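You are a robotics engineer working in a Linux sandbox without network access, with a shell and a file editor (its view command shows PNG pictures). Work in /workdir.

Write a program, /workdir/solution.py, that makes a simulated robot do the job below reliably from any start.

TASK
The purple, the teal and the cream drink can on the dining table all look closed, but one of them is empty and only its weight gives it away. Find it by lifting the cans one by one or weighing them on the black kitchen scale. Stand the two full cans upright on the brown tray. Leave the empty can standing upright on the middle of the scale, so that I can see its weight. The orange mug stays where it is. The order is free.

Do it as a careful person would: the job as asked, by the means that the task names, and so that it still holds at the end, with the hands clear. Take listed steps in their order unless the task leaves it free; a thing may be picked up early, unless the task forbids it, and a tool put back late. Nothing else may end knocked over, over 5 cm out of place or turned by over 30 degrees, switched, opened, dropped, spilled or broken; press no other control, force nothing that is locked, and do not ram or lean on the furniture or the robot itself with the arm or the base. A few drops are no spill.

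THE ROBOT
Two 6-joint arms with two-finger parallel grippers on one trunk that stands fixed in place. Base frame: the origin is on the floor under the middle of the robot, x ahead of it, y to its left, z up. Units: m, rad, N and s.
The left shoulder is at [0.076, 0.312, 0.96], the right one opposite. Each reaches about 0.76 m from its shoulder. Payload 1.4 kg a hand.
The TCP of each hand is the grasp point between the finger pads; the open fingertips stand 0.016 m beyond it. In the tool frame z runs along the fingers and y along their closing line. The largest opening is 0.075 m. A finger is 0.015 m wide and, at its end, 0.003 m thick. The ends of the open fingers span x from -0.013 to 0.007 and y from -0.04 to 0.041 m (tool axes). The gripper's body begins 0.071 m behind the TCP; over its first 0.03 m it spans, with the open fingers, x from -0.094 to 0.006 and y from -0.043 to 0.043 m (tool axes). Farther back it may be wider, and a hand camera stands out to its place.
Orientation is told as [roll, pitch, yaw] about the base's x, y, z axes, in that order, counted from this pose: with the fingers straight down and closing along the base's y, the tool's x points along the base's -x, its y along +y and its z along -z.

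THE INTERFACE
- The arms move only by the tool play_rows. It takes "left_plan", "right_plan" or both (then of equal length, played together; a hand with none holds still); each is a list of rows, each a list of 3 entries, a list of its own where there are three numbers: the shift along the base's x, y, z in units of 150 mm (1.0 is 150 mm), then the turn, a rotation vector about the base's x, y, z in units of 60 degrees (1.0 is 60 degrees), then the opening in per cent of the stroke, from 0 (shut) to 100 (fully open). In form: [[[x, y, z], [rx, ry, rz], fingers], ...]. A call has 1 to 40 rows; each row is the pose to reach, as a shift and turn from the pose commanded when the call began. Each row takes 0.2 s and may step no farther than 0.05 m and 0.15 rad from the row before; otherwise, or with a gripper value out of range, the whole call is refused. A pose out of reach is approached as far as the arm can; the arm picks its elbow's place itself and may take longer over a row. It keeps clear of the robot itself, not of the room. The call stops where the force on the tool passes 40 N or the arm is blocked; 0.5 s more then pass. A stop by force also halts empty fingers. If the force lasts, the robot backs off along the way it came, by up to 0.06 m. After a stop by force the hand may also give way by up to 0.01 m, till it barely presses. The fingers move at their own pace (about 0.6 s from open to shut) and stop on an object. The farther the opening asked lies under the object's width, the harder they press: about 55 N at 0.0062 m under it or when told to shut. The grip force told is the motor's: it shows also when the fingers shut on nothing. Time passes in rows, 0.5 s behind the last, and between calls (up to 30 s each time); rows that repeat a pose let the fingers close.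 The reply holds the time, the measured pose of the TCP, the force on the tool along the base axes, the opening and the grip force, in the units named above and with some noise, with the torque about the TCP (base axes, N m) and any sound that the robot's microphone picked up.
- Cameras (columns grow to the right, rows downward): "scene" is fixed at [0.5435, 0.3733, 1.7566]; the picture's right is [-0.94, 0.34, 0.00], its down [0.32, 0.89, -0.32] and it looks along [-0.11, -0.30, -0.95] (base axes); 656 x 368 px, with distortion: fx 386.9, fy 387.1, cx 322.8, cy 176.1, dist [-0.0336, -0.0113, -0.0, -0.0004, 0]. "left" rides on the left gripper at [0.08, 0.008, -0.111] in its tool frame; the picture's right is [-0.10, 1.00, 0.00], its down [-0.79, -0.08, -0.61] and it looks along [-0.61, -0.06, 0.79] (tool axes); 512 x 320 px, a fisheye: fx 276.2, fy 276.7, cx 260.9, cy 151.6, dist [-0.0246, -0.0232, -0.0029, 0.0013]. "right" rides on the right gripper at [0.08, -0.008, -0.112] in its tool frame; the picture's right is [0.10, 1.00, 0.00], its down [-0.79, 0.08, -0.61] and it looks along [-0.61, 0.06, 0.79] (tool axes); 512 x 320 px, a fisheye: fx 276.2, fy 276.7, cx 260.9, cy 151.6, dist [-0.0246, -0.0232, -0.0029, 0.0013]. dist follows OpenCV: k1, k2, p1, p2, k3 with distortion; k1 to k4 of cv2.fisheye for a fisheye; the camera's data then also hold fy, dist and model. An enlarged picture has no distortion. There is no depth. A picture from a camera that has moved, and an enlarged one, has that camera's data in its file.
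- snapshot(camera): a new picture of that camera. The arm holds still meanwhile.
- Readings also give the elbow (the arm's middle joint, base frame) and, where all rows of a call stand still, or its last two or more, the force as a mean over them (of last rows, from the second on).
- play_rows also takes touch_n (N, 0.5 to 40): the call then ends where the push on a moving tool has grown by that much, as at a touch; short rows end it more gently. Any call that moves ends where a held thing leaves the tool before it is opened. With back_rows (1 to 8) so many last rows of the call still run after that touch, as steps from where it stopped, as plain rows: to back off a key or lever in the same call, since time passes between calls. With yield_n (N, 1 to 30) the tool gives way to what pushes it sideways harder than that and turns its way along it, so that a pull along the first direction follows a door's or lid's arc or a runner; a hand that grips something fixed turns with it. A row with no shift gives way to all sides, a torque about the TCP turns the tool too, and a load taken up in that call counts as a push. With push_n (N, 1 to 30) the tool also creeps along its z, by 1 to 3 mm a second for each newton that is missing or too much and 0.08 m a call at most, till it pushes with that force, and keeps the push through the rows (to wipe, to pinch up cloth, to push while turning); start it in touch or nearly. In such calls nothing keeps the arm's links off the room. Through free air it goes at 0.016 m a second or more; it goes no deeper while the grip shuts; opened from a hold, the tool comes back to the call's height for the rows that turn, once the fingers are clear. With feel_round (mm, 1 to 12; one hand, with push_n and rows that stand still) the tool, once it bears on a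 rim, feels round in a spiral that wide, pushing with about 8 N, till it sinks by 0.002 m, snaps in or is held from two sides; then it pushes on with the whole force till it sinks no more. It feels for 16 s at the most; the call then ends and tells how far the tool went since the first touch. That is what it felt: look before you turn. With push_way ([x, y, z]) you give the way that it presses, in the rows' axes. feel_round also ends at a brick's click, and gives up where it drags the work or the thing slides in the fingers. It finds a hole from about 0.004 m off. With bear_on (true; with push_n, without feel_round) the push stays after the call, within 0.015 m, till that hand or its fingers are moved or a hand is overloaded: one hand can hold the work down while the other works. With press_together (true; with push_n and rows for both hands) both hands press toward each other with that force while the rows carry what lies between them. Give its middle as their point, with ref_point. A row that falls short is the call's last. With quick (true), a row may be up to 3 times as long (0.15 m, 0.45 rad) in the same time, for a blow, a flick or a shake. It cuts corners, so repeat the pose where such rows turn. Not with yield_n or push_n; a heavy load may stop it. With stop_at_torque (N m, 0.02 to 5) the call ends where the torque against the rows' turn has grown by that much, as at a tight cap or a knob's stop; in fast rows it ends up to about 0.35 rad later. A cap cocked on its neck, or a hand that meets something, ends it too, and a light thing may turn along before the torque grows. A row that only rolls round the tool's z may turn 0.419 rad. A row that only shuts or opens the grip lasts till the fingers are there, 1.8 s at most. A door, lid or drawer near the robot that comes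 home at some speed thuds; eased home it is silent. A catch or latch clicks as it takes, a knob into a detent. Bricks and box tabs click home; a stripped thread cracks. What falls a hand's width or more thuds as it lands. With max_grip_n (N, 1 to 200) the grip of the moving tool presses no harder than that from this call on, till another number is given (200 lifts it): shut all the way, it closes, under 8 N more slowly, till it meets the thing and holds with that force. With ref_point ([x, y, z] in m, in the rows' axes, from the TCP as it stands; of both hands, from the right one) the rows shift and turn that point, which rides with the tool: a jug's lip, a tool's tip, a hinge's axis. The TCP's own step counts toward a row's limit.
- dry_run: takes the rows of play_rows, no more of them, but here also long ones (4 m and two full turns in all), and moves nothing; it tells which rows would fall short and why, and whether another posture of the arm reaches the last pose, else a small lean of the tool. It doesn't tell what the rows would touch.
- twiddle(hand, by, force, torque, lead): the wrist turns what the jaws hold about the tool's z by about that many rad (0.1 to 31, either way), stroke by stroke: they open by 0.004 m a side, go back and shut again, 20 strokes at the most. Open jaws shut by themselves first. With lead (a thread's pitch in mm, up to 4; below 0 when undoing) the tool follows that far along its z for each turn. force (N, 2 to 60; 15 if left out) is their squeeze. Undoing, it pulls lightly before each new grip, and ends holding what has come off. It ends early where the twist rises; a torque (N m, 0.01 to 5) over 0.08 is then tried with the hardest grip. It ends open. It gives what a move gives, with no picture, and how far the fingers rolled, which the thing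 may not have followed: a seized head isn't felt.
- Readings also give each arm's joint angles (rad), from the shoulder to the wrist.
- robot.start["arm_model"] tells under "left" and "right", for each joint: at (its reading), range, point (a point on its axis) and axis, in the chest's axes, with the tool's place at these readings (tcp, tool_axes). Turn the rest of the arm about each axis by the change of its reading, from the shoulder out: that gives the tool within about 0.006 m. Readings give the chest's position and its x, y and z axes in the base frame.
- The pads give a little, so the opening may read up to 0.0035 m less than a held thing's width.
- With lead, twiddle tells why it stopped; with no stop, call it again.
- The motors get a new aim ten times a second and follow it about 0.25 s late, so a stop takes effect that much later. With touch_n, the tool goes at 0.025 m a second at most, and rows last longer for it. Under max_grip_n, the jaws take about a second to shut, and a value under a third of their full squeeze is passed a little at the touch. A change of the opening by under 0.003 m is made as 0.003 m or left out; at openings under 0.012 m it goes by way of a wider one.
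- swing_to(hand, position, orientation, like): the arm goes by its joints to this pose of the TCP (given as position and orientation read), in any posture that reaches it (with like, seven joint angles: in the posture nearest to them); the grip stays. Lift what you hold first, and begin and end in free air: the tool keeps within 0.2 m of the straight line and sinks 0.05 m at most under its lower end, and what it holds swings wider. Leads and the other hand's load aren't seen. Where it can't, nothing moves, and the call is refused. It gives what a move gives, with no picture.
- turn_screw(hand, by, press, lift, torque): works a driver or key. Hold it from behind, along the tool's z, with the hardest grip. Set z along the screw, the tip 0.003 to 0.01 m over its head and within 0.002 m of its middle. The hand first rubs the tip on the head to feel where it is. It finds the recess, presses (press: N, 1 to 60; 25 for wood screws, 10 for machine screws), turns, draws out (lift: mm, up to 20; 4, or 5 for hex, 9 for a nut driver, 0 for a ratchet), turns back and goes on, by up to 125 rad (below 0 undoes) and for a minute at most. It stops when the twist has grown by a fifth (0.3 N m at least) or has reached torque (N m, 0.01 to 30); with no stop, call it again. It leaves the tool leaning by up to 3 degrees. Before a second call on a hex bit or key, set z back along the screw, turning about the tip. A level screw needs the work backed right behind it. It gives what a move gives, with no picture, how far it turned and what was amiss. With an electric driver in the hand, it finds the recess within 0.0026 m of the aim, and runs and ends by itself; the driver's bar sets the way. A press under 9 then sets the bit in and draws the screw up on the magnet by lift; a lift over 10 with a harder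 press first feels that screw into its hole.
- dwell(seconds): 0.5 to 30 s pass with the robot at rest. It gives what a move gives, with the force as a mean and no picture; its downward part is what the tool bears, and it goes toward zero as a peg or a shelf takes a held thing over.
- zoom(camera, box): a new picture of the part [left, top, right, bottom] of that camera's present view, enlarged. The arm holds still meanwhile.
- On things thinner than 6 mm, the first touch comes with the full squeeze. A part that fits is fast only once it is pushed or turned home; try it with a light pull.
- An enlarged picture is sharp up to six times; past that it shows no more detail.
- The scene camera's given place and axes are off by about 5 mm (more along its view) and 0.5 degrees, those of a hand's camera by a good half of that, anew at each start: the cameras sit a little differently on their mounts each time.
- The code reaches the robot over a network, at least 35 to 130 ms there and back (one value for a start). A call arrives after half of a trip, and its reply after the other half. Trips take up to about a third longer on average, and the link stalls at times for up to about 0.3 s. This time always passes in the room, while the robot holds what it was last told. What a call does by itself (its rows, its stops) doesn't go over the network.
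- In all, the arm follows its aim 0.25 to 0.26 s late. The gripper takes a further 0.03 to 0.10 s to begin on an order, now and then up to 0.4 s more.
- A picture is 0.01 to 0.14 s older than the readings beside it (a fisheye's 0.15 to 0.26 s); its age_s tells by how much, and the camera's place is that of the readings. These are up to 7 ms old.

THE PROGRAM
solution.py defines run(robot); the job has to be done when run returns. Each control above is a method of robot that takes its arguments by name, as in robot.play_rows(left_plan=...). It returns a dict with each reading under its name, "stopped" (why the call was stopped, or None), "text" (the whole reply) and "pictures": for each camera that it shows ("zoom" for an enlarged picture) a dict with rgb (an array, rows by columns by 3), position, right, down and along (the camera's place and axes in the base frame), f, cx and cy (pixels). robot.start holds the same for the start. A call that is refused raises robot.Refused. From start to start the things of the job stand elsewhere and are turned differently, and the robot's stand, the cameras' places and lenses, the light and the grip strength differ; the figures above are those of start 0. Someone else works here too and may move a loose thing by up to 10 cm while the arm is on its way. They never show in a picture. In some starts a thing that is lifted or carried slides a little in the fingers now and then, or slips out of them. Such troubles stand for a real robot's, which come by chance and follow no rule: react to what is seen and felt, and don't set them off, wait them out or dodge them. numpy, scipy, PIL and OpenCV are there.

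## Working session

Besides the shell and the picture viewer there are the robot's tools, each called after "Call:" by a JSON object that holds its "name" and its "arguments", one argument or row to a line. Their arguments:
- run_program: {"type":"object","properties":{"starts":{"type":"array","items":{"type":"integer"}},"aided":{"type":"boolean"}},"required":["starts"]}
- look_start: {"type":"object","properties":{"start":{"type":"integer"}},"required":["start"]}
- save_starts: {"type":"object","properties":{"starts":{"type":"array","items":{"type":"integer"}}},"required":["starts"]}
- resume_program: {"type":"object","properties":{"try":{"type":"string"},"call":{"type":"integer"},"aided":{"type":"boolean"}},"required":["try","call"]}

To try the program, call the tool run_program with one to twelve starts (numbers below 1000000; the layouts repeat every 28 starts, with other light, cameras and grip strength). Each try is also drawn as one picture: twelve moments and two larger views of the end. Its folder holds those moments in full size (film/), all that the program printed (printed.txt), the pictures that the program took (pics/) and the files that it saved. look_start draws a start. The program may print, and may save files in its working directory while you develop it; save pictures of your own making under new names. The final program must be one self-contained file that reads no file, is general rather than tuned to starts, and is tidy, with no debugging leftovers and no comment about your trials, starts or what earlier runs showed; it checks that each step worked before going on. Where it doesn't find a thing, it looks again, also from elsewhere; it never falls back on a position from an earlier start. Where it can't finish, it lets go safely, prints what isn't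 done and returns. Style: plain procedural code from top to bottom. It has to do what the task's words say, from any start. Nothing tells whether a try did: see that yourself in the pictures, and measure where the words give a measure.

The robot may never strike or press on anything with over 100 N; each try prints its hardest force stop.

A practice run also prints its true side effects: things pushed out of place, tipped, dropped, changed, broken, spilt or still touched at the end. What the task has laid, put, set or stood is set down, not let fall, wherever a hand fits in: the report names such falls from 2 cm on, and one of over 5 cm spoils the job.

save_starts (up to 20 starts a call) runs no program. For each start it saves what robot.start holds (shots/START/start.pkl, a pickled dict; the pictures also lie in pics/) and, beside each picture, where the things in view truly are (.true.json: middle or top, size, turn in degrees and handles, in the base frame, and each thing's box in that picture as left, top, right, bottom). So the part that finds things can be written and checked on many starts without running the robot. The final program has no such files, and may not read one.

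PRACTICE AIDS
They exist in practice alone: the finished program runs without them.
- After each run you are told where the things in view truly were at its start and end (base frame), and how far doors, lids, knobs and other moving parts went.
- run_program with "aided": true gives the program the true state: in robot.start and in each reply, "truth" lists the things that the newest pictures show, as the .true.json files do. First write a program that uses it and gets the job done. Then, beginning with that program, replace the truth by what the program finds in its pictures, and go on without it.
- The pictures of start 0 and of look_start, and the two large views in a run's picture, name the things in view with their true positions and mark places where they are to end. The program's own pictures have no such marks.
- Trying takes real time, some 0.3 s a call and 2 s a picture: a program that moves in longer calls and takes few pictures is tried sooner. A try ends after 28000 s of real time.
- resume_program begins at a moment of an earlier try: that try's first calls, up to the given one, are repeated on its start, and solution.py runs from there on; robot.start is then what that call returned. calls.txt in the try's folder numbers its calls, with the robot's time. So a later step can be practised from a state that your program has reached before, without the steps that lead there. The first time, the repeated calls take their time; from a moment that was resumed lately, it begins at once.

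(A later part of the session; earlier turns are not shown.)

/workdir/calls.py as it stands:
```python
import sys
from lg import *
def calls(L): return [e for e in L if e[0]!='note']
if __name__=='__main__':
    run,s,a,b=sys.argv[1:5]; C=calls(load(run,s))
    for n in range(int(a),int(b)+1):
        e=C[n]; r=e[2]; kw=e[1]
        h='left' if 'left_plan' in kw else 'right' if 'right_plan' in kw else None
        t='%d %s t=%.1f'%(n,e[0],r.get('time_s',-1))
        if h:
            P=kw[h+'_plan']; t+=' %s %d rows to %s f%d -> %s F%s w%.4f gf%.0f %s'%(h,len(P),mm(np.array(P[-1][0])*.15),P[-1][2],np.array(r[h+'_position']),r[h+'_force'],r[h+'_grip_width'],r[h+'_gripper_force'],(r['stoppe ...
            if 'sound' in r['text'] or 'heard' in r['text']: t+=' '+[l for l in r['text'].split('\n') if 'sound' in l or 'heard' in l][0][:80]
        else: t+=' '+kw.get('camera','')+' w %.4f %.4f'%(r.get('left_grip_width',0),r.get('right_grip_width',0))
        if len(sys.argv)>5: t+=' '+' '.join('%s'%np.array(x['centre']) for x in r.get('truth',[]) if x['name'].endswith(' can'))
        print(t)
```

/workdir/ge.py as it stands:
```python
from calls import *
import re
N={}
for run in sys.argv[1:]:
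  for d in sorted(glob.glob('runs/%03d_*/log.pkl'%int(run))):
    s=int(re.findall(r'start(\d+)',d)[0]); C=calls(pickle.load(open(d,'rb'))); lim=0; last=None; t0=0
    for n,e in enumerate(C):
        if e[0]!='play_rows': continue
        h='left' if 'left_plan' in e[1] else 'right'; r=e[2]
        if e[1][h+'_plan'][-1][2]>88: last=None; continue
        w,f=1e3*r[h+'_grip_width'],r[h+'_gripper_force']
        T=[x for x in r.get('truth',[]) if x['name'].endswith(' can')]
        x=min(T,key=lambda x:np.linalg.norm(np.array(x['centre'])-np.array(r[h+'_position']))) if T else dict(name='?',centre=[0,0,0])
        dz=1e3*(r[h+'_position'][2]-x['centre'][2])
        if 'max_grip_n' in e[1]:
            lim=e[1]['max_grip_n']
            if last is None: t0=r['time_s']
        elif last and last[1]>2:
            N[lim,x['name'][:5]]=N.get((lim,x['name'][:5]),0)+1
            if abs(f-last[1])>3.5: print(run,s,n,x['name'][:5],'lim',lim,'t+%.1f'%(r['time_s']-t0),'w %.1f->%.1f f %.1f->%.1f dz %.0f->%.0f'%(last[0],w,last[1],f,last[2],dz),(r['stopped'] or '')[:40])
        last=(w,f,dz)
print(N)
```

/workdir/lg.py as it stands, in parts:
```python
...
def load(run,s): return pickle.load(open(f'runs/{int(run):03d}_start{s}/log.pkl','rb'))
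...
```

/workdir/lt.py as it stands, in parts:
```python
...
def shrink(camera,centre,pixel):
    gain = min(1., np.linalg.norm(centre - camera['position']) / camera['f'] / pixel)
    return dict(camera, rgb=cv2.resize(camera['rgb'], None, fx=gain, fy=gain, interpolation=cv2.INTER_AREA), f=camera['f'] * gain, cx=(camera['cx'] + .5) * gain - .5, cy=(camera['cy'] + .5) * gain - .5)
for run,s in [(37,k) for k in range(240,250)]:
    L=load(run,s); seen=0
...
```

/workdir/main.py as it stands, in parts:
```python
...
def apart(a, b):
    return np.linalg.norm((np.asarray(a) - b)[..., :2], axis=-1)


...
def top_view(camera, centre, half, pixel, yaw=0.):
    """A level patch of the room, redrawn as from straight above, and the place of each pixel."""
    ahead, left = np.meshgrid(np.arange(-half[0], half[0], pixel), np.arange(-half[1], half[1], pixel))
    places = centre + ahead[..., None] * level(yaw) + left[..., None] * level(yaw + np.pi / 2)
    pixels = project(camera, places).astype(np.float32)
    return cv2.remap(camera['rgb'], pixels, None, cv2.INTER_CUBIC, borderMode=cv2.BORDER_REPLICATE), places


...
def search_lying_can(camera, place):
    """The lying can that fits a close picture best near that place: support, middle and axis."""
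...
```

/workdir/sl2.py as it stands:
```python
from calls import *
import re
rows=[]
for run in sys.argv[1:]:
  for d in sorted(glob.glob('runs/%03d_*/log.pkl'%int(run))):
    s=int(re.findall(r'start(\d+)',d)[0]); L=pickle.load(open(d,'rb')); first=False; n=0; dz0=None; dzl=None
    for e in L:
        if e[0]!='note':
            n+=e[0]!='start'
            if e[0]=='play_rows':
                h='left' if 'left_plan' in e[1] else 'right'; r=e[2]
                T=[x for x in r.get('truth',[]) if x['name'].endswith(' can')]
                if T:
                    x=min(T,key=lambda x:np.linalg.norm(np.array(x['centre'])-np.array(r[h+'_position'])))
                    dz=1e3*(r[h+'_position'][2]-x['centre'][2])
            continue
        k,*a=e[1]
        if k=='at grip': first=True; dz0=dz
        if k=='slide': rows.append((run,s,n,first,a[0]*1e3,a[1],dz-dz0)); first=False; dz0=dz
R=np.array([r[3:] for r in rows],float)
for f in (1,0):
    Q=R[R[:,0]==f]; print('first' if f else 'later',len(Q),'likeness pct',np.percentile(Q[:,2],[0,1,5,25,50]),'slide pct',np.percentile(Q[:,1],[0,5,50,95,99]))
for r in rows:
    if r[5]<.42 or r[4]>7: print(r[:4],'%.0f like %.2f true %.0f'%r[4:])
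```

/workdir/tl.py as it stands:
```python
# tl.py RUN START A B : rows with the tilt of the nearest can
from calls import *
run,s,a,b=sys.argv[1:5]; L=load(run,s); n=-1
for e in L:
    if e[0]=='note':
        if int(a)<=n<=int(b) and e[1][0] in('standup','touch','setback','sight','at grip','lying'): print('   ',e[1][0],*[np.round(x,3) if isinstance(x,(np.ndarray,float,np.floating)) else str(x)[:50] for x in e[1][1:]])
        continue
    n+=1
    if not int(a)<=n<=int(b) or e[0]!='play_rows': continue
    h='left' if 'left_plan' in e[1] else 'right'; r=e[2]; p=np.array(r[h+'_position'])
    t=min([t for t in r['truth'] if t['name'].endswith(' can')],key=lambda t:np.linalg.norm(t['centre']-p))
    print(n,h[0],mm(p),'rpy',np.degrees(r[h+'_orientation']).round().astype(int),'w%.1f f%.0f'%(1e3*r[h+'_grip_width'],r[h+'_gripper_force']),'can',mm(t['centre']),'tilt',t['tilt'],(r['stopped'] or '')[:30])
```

Call:
{"name": "run_program", "arguments": {
  "starts": [250,251,252,253,254,255,256,257,258,259,260,261],
  "aided": true
}}

```text
start 250: the program ran to its end; ended at 257 s after 184 calls; force stops 0; side effects: none; picture: runs/042_start250/film.png
truly, at the start (base frame, m): drink can middle [0.41, 0.164, 0.808], turned -161.0 degrees; amenity tray middle [0.59, 0.107, 0.758], turned 180.0 degrees; drink can middle [0.428, -0.1, 0.808], turned 6.0 degrees; empty can middle [0.354, 0.03, 0.808], turned 82.0 degrees; kitchen scale pan top [0.58, -0.131, 0.765], turned 180.0 degrees; kitchen scale tare button middle [0.525, -0.027, 0.766], slid to -0.0 (shut 0.0, open 0.002); kitchen scale middle [0.58, -0.113, 0.756], turned 180.0 degrees
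truly, at the end (base frame, m): drink can middle [0.639, 0.109, 0.813], turned -158.0 degrees; amenity tray middle [0.59, 0.107, 0.758], turned 180.0 degrees; drink can middle [0.545, 0.106, 0.813], turned 32.0 degrees; empty can middle [0.58, -0.136, 0.826], turned 54.0 degrees; kitchen scale pan top [0.58, -0.131, 0.765], turned 180.0 degrees
truly, parts that move: kitchen scale tare button slides from 0 (shut) to 2 (open) mm: -0 at the start, -0 to -0 on the way, -0 at the end
Setback: the can slipped out of the fingers
Done: the full cans stand on the tray and the empty one on the scale.

start 251: the program ran to its end; ended at 217 s after 150 calls; force stops 0; side effects: none; picture: runs/042_start251/film.png
truly, at the start (base frame, m): drink can middle [0.455, 0.134, 0.808], turned -4.0 degrees; amenity tray middle [0.685, 0.181, 0.758], turned -168.0 degrees; drink can middle [0.373, -0.165, 0.808], turned -21.0 degrees; empty can middle [0.394, 0.049, 0.808], turned -89.0 degrees; kitchen scale pan top [0.58, -0.131, 0.765], turned 180.0 degrees; kitchen scale tare button middle [0.525, -0.027, 0.766], slid to -0.0 (shut 0.0, open 0.002); kitchen scale middle [0.58, -0.113, 0.756], turned 180.0 degrees
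truly, at the end (base frame, m): drink can middle [0.707, 0.187, 0.813], turned 50.0 degrees; amenity tray middle [0.685, 0.181, 0.758], turned -168.0 degrees; drink can middle [0.639, 0.152, 0.813], turned 51.0 degrees; empty can middle [0.585, -0.135, 0.826], turned -109.0 degrees
truly, parts that move: kitchen scale tare button slides from 0 (shut) to 2 (open) mm: -0 at the start, -0 to -0 on the way, -0 at the end
Done: the full cans stand on the tray and the empty one on the scale.

start 252: the program ran to its end; ended at 283 s after 184 calls; force stops 0; side effects: none; picture: runs/042_start252/film.png
truly, at the start (base frame, m): drink can middle [0.44, 0.163, 0.808], turned 156.0 degrees; amenity tray middle [0.648, 0.211, 0.758], turned 153.0 degrees; drink can middle [0.445, -0.126, 0.808], turned 49.0 degrees; empty can middle [0.383, 0.03, 0.808], turned -151.0 degrees; kitchen scale pan top [0.63, -0.081, 0.765], turned 180.0 degrees; kitchen scale tare button middle [0.575, 0.023, 0.766], slid to -0.0 (shut 0.0, open 0.002); kitchen scale middle [0.63, -0.063, 0.756], turned 180.0 degrees
truly, at the end (base frame, m): drink can middle [0.695, 0.184, 0.813], turned 175.0 degrees; amenity tray middle [0.648, 0.211, 0.758], turned 153.0 degrees; drink can middle [0.617, 0.226, 0.813], turned 92.0 degrees; empty can middle [0.631, -0.084, 0.826], turned -155.0 degrees; kitchen scale pan top [0.63, -0.081, 0.765], turned 180.0 degrees
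truly, parts that move: kitchen scale tare button slides from 0 (shut) to 2 (open) mm: -0 at the start, -0 to -0 on the way, -0 at the end
Setback: the can slipped out of the fingers
Done: the full cans stand on the tray and the empty one on the scale.

start 253: the program ran to its end; ended at 360 s after 231 calls; force stops 0; side effects: none; picture: runs/042_start253/film.png
truly, at the start (base frame, m): drink can middle [0.367, 0.144, 0.808], turned 137.0 degrees; amenity tray middle [0.698, 0.111, 0.758], turned -176.0 degrees; drink can middle [0.36, -0.101, 0.808], turned -168.0 degrees; empty can middle [0.395, 0.021, 0.808], turned 94.0 degrees; kitchen scale pan top [0.63, -0.181, 0.765], turned 180.0 degrees; kitchen scale tare button middle [0.575, -0.077, 0.766], slid to -0.0 (shut 0.0, open 0.002)
truly, at the end (base frame, m): drink can middle [0.705, 0.122, 0.813], turned -170.0 degrees; amenity tray middle [0.698, 0.111, 0.758], turned -176.0 degrees; drink can middle [0.627, 0.119, 0.813], turned -107.0 degrees; empty can middle [0.626, -0.18, 0.826], turned 72.0 degrees; kitchen scale pan top [0.63, -0.181, 0.765], turned 180.0 degrees
truly, parts that move: kitchen scale tare button slides from 0 (shut) to 2 (open) mm: -0 at the start, -0 to -0 on the way, -0 at the end
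Setback: the can slipped out of the fingers
Setback: the can is not where it was seen
Setback: the can slipped out of the fingers
Done: the full cans stand on the tray and the empty one on the scale.

start 254: the program ran to its end; ended at 300 s after 202 calls; force stops 0; side effects: none; picture: runs/042_start254/film.png
truly, at the start (base frame, m): drink can middle [0.438, 0.14, 0.808], turned -50.0 degrees; amenity tray middle [0.685, 0.1, 0.758], turned 16.0 degrees; drink can middle [0.471, -0.103, 0.808], turned 12.0 degrees; empty can middle [0.422, 0.007, 0.808], turned 130.0 degrees; kitchen scale pan top [0.63, -0.181, 0.765], turned 180.0 degrees; kitchen scale tare button middle [0.575, -0.077, 0.766], slid to -0.0 (shut 0.0, open 0.002); kitchen scale middle [0.63, -0.163, 0.756], turned 180.0 degrees
truly, at the end (base frame, m): drink can middle [0.721, 0.108, 0.813], turned 11.0 degrees; amenity tray middle [0.685, 0.1, 0.758], turned 16.0 degrees; drink can middle [0.633, 0.082, 0.813], turned 61.0 degrees; empty can middle [0.627, -0.175, 0.826], turned 141.0 degrees; kitchen scale pan top [0.63, -0.181, 0.765], turned 180.0 degrees
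truly, parts that move: kitchen scale tare button slides from 0 (shut) to 2 (open) mm: -0 at the start, -0 to -0 on the way, -0 at the end
Setback: the can is not where it was seen
Setback: the can slipped out of the fingers
Done: the full cans stand on the tray and the empty one on the scale.

start 255: the program ran to its end; ended at 255 s after 168 calls; force stops 0; side effects: none; picture: runs/042_start255/film.png
truly, at the start (base frame, m): drink can middle [0.364, 0.114, 0.808], turned 86.0 degrees; amenity tray middle [0.66, 0.15, 0.758], turned -1.0 degrees; drink can middle [0.472, -0.122, 0.808], turned -109.0 degrees; empty can middle [0.413, -0.003, 0.808], turned -56.0 degrees; kitchen scale pan top [0.63, -0.131, 0.765], turned 180.0 degrees; kitchen scale tare button middle [0.575, -0.027, 0.766], slid to -0.0 (shut 0.0, open 0.002)
truly, at the end (base frame, m): drink can middle [0.711, 0.151, 0.813], turned 76.0 degrees; amenity tray middle [0.66, 0.15, 0.758], turned -1.0 degrees; drink can middle [0.614, 0.148, 0.813], turned -78.0 degrees; empty can middle [0.633, -0.132, 0.826], turned -48.0 degrees; kitchen scale pan top [0.63, -0.131, 0.765], turned 180.0 degrees
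truly, parts that move: kitchen scale tare button slides from 0 (shut) to 2 (open) mm: -0 at the start, -0 to -0 on the way, -0 at the end
Setback: the can is not where it was seen
Done: the full cans stand on the tray and the empty one on the scale.

start 256: the program ran to its end; ended at 579 s after 381 calls; force stops 0; side effects: drink can tipped; picture: runs/042_start256/film.png
truly, at the start (base frame, m): drink can middle [0.312, 0.199, 0.808], turned -51.0 degrees; amenity tray middle [0.649, 0.163, 0.758], turned 171.0 degrees; drink can middle [0.32, -0.05, 0.808], turned -89.0 degrees; empty can middle [0.415, 0.027, 0.808], turned -66.0 degrees; kitchen scale pan top [0.58, -0.081, 0.765], turned -180.0 degrees; kitchen scale tare button middle [0.525, 0.023, 0.766], slid to -0.0 (shut 0.0, open 0.002); kitchen scale middle [0.58, -0.063, 0.756], turned -180.0 degrees
truly, at the end (base frame, m): drink can middle [0.725, 0.143, 0.813], turned 82.0 degrees; amenity tray middle [0.668, 0.162, 0.758], turned 170.0 degrees; drink can middle [0.635, 0.164, 0.813], turned -40.0 degrees; empty can middle [0.584, -0.082, 0.826], turned -115.0 degrees; kitchen scale pan top [0.58, -0.081, 0.765], turned -180.0 degrees
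truly, parts that move: kitchen scale tare button slides from 0 (shut) to 2 (open) mm: -0 at the start, -0 to -0 on the way, -0 at the end
Setback: the can slipped out of the fingers
Setback: the left arm stopped in row 14 (left hand): the held thing left the tool; the commanded pose is now 
Done: the full cans stand on the tray and the empty one on the scale.

start 257: the program ran to its end; ended at 238 s after 158 calls; force stops 0; side effects: none; picture: runs/042_start257/film.png
truly, at the start (base frame, m): drink can middle [0.402, 0.131, 0.808], turned -35.0 degrees; amenity tray middle [0.642, 0.162, 0.758], turned 155.0 degrees; drink can middle [0.312, -0.202, 0.808], turned 126.0 degrees; empty can middle [0.331, -0.078, 0.808], turned -146.0 degrees; kitchen scale pan top [0.58, -0.131, 0.765], turned 180.0 degrees; kitchen scale tare button middle [0.525, -0.027, 0.766], slid to -0.0 (shut 0.0, open 0.002); kitchen scale middle [0.58, -0.113, 0.756], turned 180.0 degrees
truly, at the end (base frame, m): drink can middle [0.683, 0.147, 0.813], turned -23.0 degrees; amenity tray middle [0.642, 0.162, 0.758], turned 155.0 degrees; drink can middle [0.597, 0.181, 0.813], turned 178.0 degrees; empty can middle [0.58, -0.124, 0.826], turned -167.0 degrees; kitchen scale pan top [0.58, -0.131, 0.765], turned 180.0 degrees
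truly, parts that move: kitchen scale tare button slides from 0 (shut) to 2 (open) mm: -0 at the start, -0 to -0 on the way, -0 at the end
Done: the full cans stand on the tray and the empty one on the scale.

start 258: the program ran to its end; ended at 231 s after 155 calls; force stops 0; side effects: none; picture: runs/042_start258/film.png
truly, at the start (base frame, m): drink can middle [0.496, 0.126, 0.808], turned -140.0 degrees; amenity tray middle [0.7, 0.215, 0.758], turned 11.0 degrees; drink can middle [0.485, -0.077, 0.808], turned -140.0 degrees; empty can middle [0.381, 0.035, 0.808], turned -134.0 degrees; kitchen scale pan top [0.63, -0.081, 0.765], turned 180.0 degrees; kitchen scale tare button middle [0.575, 0.023, 0.766], slid to -0.0 (shut 0.0, open 0.002); kitchen scale middle [0.63, -0.063, 0.756], turned 180.0 degrees
truly, at the end (base frame, m): drink can middle [0.749, 0.221, 0.813], turned -115.0 degrees; amenity tray middle [0.7, 0.215, 0.758], turned 11.0 degrees; drink can middle [0.656, 0.201, 0.813], turned -109.0 degrees; empty can middle [0.633, -0.083, 0.826], turned -141.0 degrees; kitchen scale pan top [0.63, -0.081, 0.765], turned 180.0 degrees
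truly, parts that move: kitchen scale tare button slides from 0 (shut) to 2 (open) mm: -0 at the start, -0 to -0 on the way, -0 at the end
Done: the full cans stand on the tray and the empty one on the scale.

start 259: the program ran to its end; ended at 265 s after 174 calls; force stops 0; side effects: none; picture: runs/042_start259/film.png
truly, at the start (base frame, m): drink can middle [0.455, 0.067, 0.808], turned -42.0 degrees; amenity tray middle [0.751, 0.093, 0.758], turned -157.0 degrees; drink can middle [0.441, -0.196, 0.808], turned 139.0 degrees; empty can middle [0.465, -0.046, 0.808], turned -18.0 degrees; kitchen scale pan top [0.63, -0.181, 0.765], turned 180.0 degrees; kitchen scale tare button middle [0.575, -0.077, 0.766], slid to -0.0 (shut 0.0, open 0.002); kitchen scale middle [0.63, -0.163, 0.756], turned 180.0 degrees
truly, at the end (base frame, m): drink can middle [0.763, 0.115, 0.813], turned -10.0 degrees; amenity tray middle [0.751, 0.093, 0.758], turned -157.0 degrees; drink can middle [0.703, 0.081, 0.813], turned -154.0 degrees; empty can middle [0.631, -0.181, 0.826], turned -13.0 degrees
truly, parts that move: kitchen scale tare button slides from 0 (shut) to 2 (open) mm: -0 at the start, -0 to -0 on the way, -0 at the end
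Setback: the can is not where it was seen
Done: the full cans stand on the tray and the empty one on the scale.

start 260: the program ran to its end; ended at 232 s after 155 calls; force stops 0; side effects: none; picture: runs/042_start260/film.png
truly, at the start (base frame, m): drink can middle [0.337, 0.153, 0.808], turned 161.0 degrees; amenity tray middle [0.547, 0.137, 0.758], turned 1.0 degrees; drink can middle [0.352, -0.206, 0.808], turned 106.0 degrees; empty can middle [0.407, -0.071, 0.808], turned -8.0 degrees; kitchen scale pan top [0.58, -0.181, 0.765], turned 180.0 degrees; kitchen scale tare button middle [0.525, -0.077, 0.766], slid to -0.0 (shut 0.0, open 0.002); kitchen scale middle [0.58, -0.163, 0.756], turned 180.0 degrees
truly, at the end (base frame, m): drink can middle [0.592, 0.135, 0.813], turned -178.0 degrees; amenity tray middle [0.547, 0.137, 0.758], turned 1.0 degrees; drink can middle [0.502, 0.127, 0.813], turned 149.0 degrees; empty can middle [0.579, -0.181, 0.826], turned -21.0 degrees; kitchen scale pan top [0.58, -0.181, 0.765], turned 180.0 degrees
truly, parts that move: kitchen scale tare button slides from 0 (shut) to 2 (open) mm: -0 at the start, -0 to -0 on the way, -0 at the end
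Done: the full cans stand on the tray and the empty one on the scale.

start 261: the program ran to its end; ended at 248 s after 166 calls; force stops 0; side effects: none; picture: runs/042_start261/film.png
truly, at the start (base frame, m): drink can middle [0.33, 0.172, 0.808], turned -89.0 degrees; amenity tray middle [0.73, 0.136, 0.758], turned -174.0 degrees; drink can middle [0.431, -0.055, 0.808], turned -122.0 degrees; empty can middle [0.326, 0.057, 0.808], turned 14.0 degrees; kitchen scale pan top [0.58, -0.131, 0.765], turned 180.0 degrees; kitchen scale tare button middle [0.525, -0.027, 0.766], slid to -0.0 (shut 0.0, open 0.002); kitchen scale middle [0.58, -0.113, 0.756], turned 180.0 degrees
truly, at the end (base frame, m): drink can middle [0.74, 0.146, 0.813], turned -57.0 degrees; amenity tray middle [0.73, 0.136, 0.758], turned -174.0 degrees; drink can middle [0.661, 0.145, 0.813], turned -83.0 degrees; empty can middle [0.583, -0.128, 0.826], turned -21.0 degrees
truly, parts that move: kitchen scale tare button slides from 0 (shut) to 2 (open) mm: -0 at the start, -0 to -0 on the way, -0 at the end
Setback: the can is not where it was seen
Done: the full cans stand on the tray and the empty one on the scale.
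```

```bash
cd /workdir && python ge.py 42 | cut -c1-170; python lg.py 42 256 standup touch setback lying| cut -c1-150; python - <<'E'
from calls import *
C=calls(load(42,256)); print([ (t['name'],t['centre'],t['tilt']) for t in C[-1][2]['truth'] if t['name'].endswith(' can')])
E
for r in 021 023 024 025 032; do echo $r $(ls -d runs/${r}_* | wc -l) $(grep -l "slipped" runs/${r}_*/printed.txt | wc -l) $(cat runs/${r}_*/printed.txt | grep -c slipped); done
```

```text
42 250 30 drink lim 25 t+10.2 w 65.3->60.5 f 23.9->0.0 dz 29->86 stopped in row 6 (left hand): the held t
42 252 30 drink lim 25 t+12.9 w 65.3->60.7 f 26.3->0.0 dz 36->85 stopped in row 12 (left hand): the held 
42 252 71 drink lim 25 t+25.6 w 65.7->65.3 f 22.0->26.4 dz 36->36 
42 252 158 drink lim 25 t+20.9 w 65.2->65.0 f 20.9->26.7 dz 39->38 
42 253 33 drink lim 25 t+14.6 w 65.0->60.2 f 25.5->0.1 dz 41->95 stopped in row 23 (left hand): the held 
42 253 171 drink lim 25 t+11.4 w 65.0->60.2 f 24.9->0.0 dz 43->90 stopped in row 8 (left hand): the held t
42 254 140 drink lim 13 t+4.9 w 65.9->64.0 f 10.7->0.1 dz 46->114 
42 256 30 drink lim 25 t+14.3 w 65.2->63.0 f 22.3->17.0 dz 24->58 
42 256 32 drink lim 25 t+19.8 w 63.0->60.2 f 17.0->0.0 dz 58->107 stopped in row 22 (left hand): the held 
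42 256 189 drink lim 25 t+5.4 w 65.4->61.6 f 21.8->0.0 dz 7->106 stopped in row 14 (left hand): the held 
42 257 99 empty lim 13 t+35.1 w 64.4->63.7 f 7.7->13.1 dz 34->36 
{(13, 'drink'): 60, (25, 'drink'): 389, (13, 'empty'): 207}
32 setback the can slipped out of the fingers
86 lying 0.762 [0.472 0.088 0.78 ] [0.459 0.085 0.78 ] [-0.853  0.522  0.   ]
124 touch [12.  11.1  6.9  1.5  1.1  0.7  0.9  0.5]     3    1    1
178 lying 0.739 [0.468 0.084 0.78 ] [0.459 0.085 0.78 ] [-0.854  0.521  0.   ]
179 standup left [-31.378  45.     67.095 -45.   ] [0.4   0.08  0.747] 0.038
189 setback the left arm stopped in row 14 (left hand): the held thing left the tool; the commanded pose is now the measured one
244 lying 0.745 [0.464 0.096 0.78 ] [0.442 0.099 0.78 ] [-0.851  0.525  0.   ]
245 standup left [-31.699  45.     70.945 -45.   ] [0.42  0.1   0.747] 0.038
271 touch [21.9 21.5 21.8 21.3 20.5]     2   -3   20
319 touch [12.5  7.   3.6 -6.4 -9.6 -9.2 -9.3 -9.8]     3   -1  -10
370 touch [ 14.3   6.4   5.4   5.2   0.4  -3.8  -8.9  -9.1  -9.5  -9.5 -10.1]     4   -1  -10
[('drink can', [0.725, 0.143, 0.813], 180), ('drink can', [0.635, 0.164, 0.813], 0), ('empty can', [0.584, -0.082, 0.826], 0)]
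021 12 1 1
023 12 2 3
024 10 1 2
025 12 3 4
032 12 3 5
```

```bash
cd /workdir && python tl.py 42 256 19 34 | cut -c1-140; python lg.py 42 256 slide carried route spot | head -12;  python tl.py 42 256 262 274 | cut -c1-140; echo; python tl.py 42 254 134 143 | cut -c1-140; python lg.py 42 254 slide heft setback | tail -12 | head -6| cut -c1-140
```

```text
19 l  308  201  832 rpy [ -3 -49 -57] w75.0 f0 can  312  199  808 tilt 0 
    at grip left [ 0.     0.    -0.001]
20 l  308  201  831 rpy [ -3 -49 -57] w65.4 f7 can  311  198  808 tilt 0 
21 l  308  201  831 rpy [ -3 -49 -57] w65.2 f12 can  311  198  808 tilt 0 
23 l  304  203  850 rpy [ -4 -48 -56] w65.2 f11 can  305  200  826 tilt 1 
24 l  308  201  867 rpy [ -3 -49 -57] w65.2 f12 can  311  199  843 tilt 0 
26 l  308  201  867 rpy [ -3 -49 -57] w65.2 f22 can  310  198  843 tilt 1 
28 l  308  200  860 rpy [ -4 -49 -57] w65.2 f22 can  310  198  836 tilt 1 
30 l  456  172  870 rpy [ -2 -52 -47] w63.0 f17 can  448  179  812 tilt 11 
32 l  577  160  888 rpy [  0 -51 -37] w60.2 f0 can  461   92  780 tilt 90 stopped in row 22 (left hand):
    setback the can slipped out of the fingers
33 l  577  160  887 rpy [  0 -51 -37] w70.2 f0 can  461   92  780 tilt 90 
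34 l  576  160  942 rpy [  0 -51 -37] w70.2 f0 can  461   92  780 tilt 90 
16 carried   -0   -0   -0
25 slide 0.0 0.9192825
27 spot [0.684 0.149 0.755] 0.027 [3.747]
27 route room 0.039
28 carried   -1   -1    0
29 slide 0.0 0.9755342
30 carried    8   -7   11
31 slide 0.026 0.1319224
92 carried    0   -0    1
101 slide 0.0 0.92257416
103 spot [ 0.579 -0.089  0.765] 0.032 [0.963]
103 route room 0.025
264 l  423  103  842 rpy [ 2 43 76] w65.0 f22 can  423  100  810 tilt 180 
265 l  426  100  840 rpy [ 3 45 76] w65.0 f21 can  425   98  808 tilt 180 
266 l  426   99  839 rpy [ 2 45 76] w65.0 f21 can  425   97  808 tilt 180 
267 l  426   99  838 rpy [ 3 46 76] w65.0 f21 can  425   96  808 tilt 180 
268 l  426   99  838 rpy [ 3 45 76] w65.0 f21 can  425   96  808 tilt 180 
269 l  425   99  838 rpy [ 2 45 76] w65.0 f22 can  424   96  808 tilt 180 
270 l  425   98  838 rpy [ 2 44 75] w65.0 f21 can  424   95  808 tilt 179 
271 l  425   99  837 rpy [ 2 44 76] w65.0 f21 can  425   96  808 tilt 180 
    touch left [21.909 21.5   21.789 21.272 20.475] [ 0.002 -0.003  0.02 ]
272 l  425   99  837 rpy [ 3 44 76] w65.0 f21 can  425   96  808 tilt 180 
273 l  421  108  811 rpy [ 4 39 76] w75.0 f0 can  423   97  808 tilt 180 
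274 l  418  111  870 rpy [ 5 38 76] w75.0 f0 can  419   99  808 tilt 179 

134 l  447  -92  873 rpy [  2 -49 -44] w74.9 f0 can  471 -103  808 tilt 0 
135 l  466 -111  851 rpy [  3 -49 -45] w74.9 f0 can  471 -103  808 tilt 0 
    at grip left [ 0.    -0.     0.001]
136 l  467 -112  852 rpy [  2 -49 -45] w65.9 f6 can  471 -103  808 tilt 0 
137 l  467 -112  852 rpy [  2 -49 -45] w65.9 f11 can  471 -103  808 tilt 0 
139 l  461 -105  854 rpy [  3 -46 -45] w65.9 f11 can  464  -95  808 tilt 1 
140 l  476 -120  922 rpy [  2 -54 -44] w64.0 f0 can  469 -100  808 tilt 0 
    setback the can slipped out of the fingers
142 l  476 -120  922 rpy [  2 -54 -44] w71.0 f0 can  469 -100  808 tilt 0 
143 l  476 -119  956 rpy [  2 -54 -44] w71.0 f0 can  469 -100  808 tilt 0 
104 slide 0.0 0.7179858
107 slide 0.0 0.6871961
139 heft left W 3.20 F[1.0, -1.3, -6.3] w 0.0659 at   -5    7    3
141 setback the can slipped out of the fingers
166 heft left W 3.20 F[-1.7, 2.7, -6.4] w 0.0655 at   -7    7    3
167 heft left W 3.48 F[1.6, -1.4, -7.1] w 0.0655 at    1    2   36
```

```bash
cd /workdir && python sl2.py 32 42 | cut -c1-150 | head -24; cat > ends.py <<'E'
import main as M, numpy as np, cv2, glob, re, pickle
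from lg import *
from lt import shrink
E
sed -i 's/^for run,s in \[(37,k)/for run,s in [] if __name__!="__main__" else [(37,k)/' lt.py && cat >> ends.py <<'E'
S=[]
for run in (37,40,41,42):
  for d in sorted(glob.glob('runs/%03d_*/log.pkl'%run)):
    s=int(re.findall(r'start(\d+)',d)[0]); L=pickle.load(open(d,'rb')); last=[]
    for i,e in enumerate(L):
        if e[0]=='note' and e[1][0]=='lying' and e[1][1]>.62:
            _,sc,place,c,a=e[1]
            if any(M.apart(c,l)<.015 for l in last): continue
            last.append(c)
            z=[x for x in L[:i] if x[0]=='zoom'][-1][2]['pictures']['zoom']
            sc,c,a=M.search_lying_can(shrink(z,place,.0012),place)
            S.append((run,s,z,c,a))
pickle.dump(S,open('ends.pkl','wb'))
ims=[]
for k,(run,s,z,c,a) in enumerate(S):
    v=M.top_view(z,c,(.085,.045),.0007,np.arctan2(a[1],a[0]))[0][::-1].copy()
    cv2.putText(v,'%d %d/%d'%(k,run,s),(2,12),0,.4,(255,0,0),1); ims.append(v)
while len(ims)%6: ims.append(0*ims[0])
cv2.imwrite('pics/ends.png',np.vstack([np.hstack(ims[k:k+6]) for k in range(0,len(ims),6)])[...,::-1]); print(len(S))
E
python ends.py
```

```text
first 79 likeness pct [0.24  0.292 0.659 0.799 0.854] slide pct [ 0.    0.    1.    2.4  21.44]
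later 323 likeness pct [0.132 0.425 0.581 0.777 0.862] slide pct [-1.   -1.    0.    2.    6.34]
('32', 232, 43, True) 21 like 0.24 true 24
('32', 232, 45, False) 22 like 0.41 true -1
('32', 36, 36, True) 23 like 0.31 true 27
('32', 64, 146, False) 2 like 0.31 true 1
('42', 250, 110, False) 3 like 0.37 true 2
('42', 256, 31, False) 26 like 0.13 true 35
32
```

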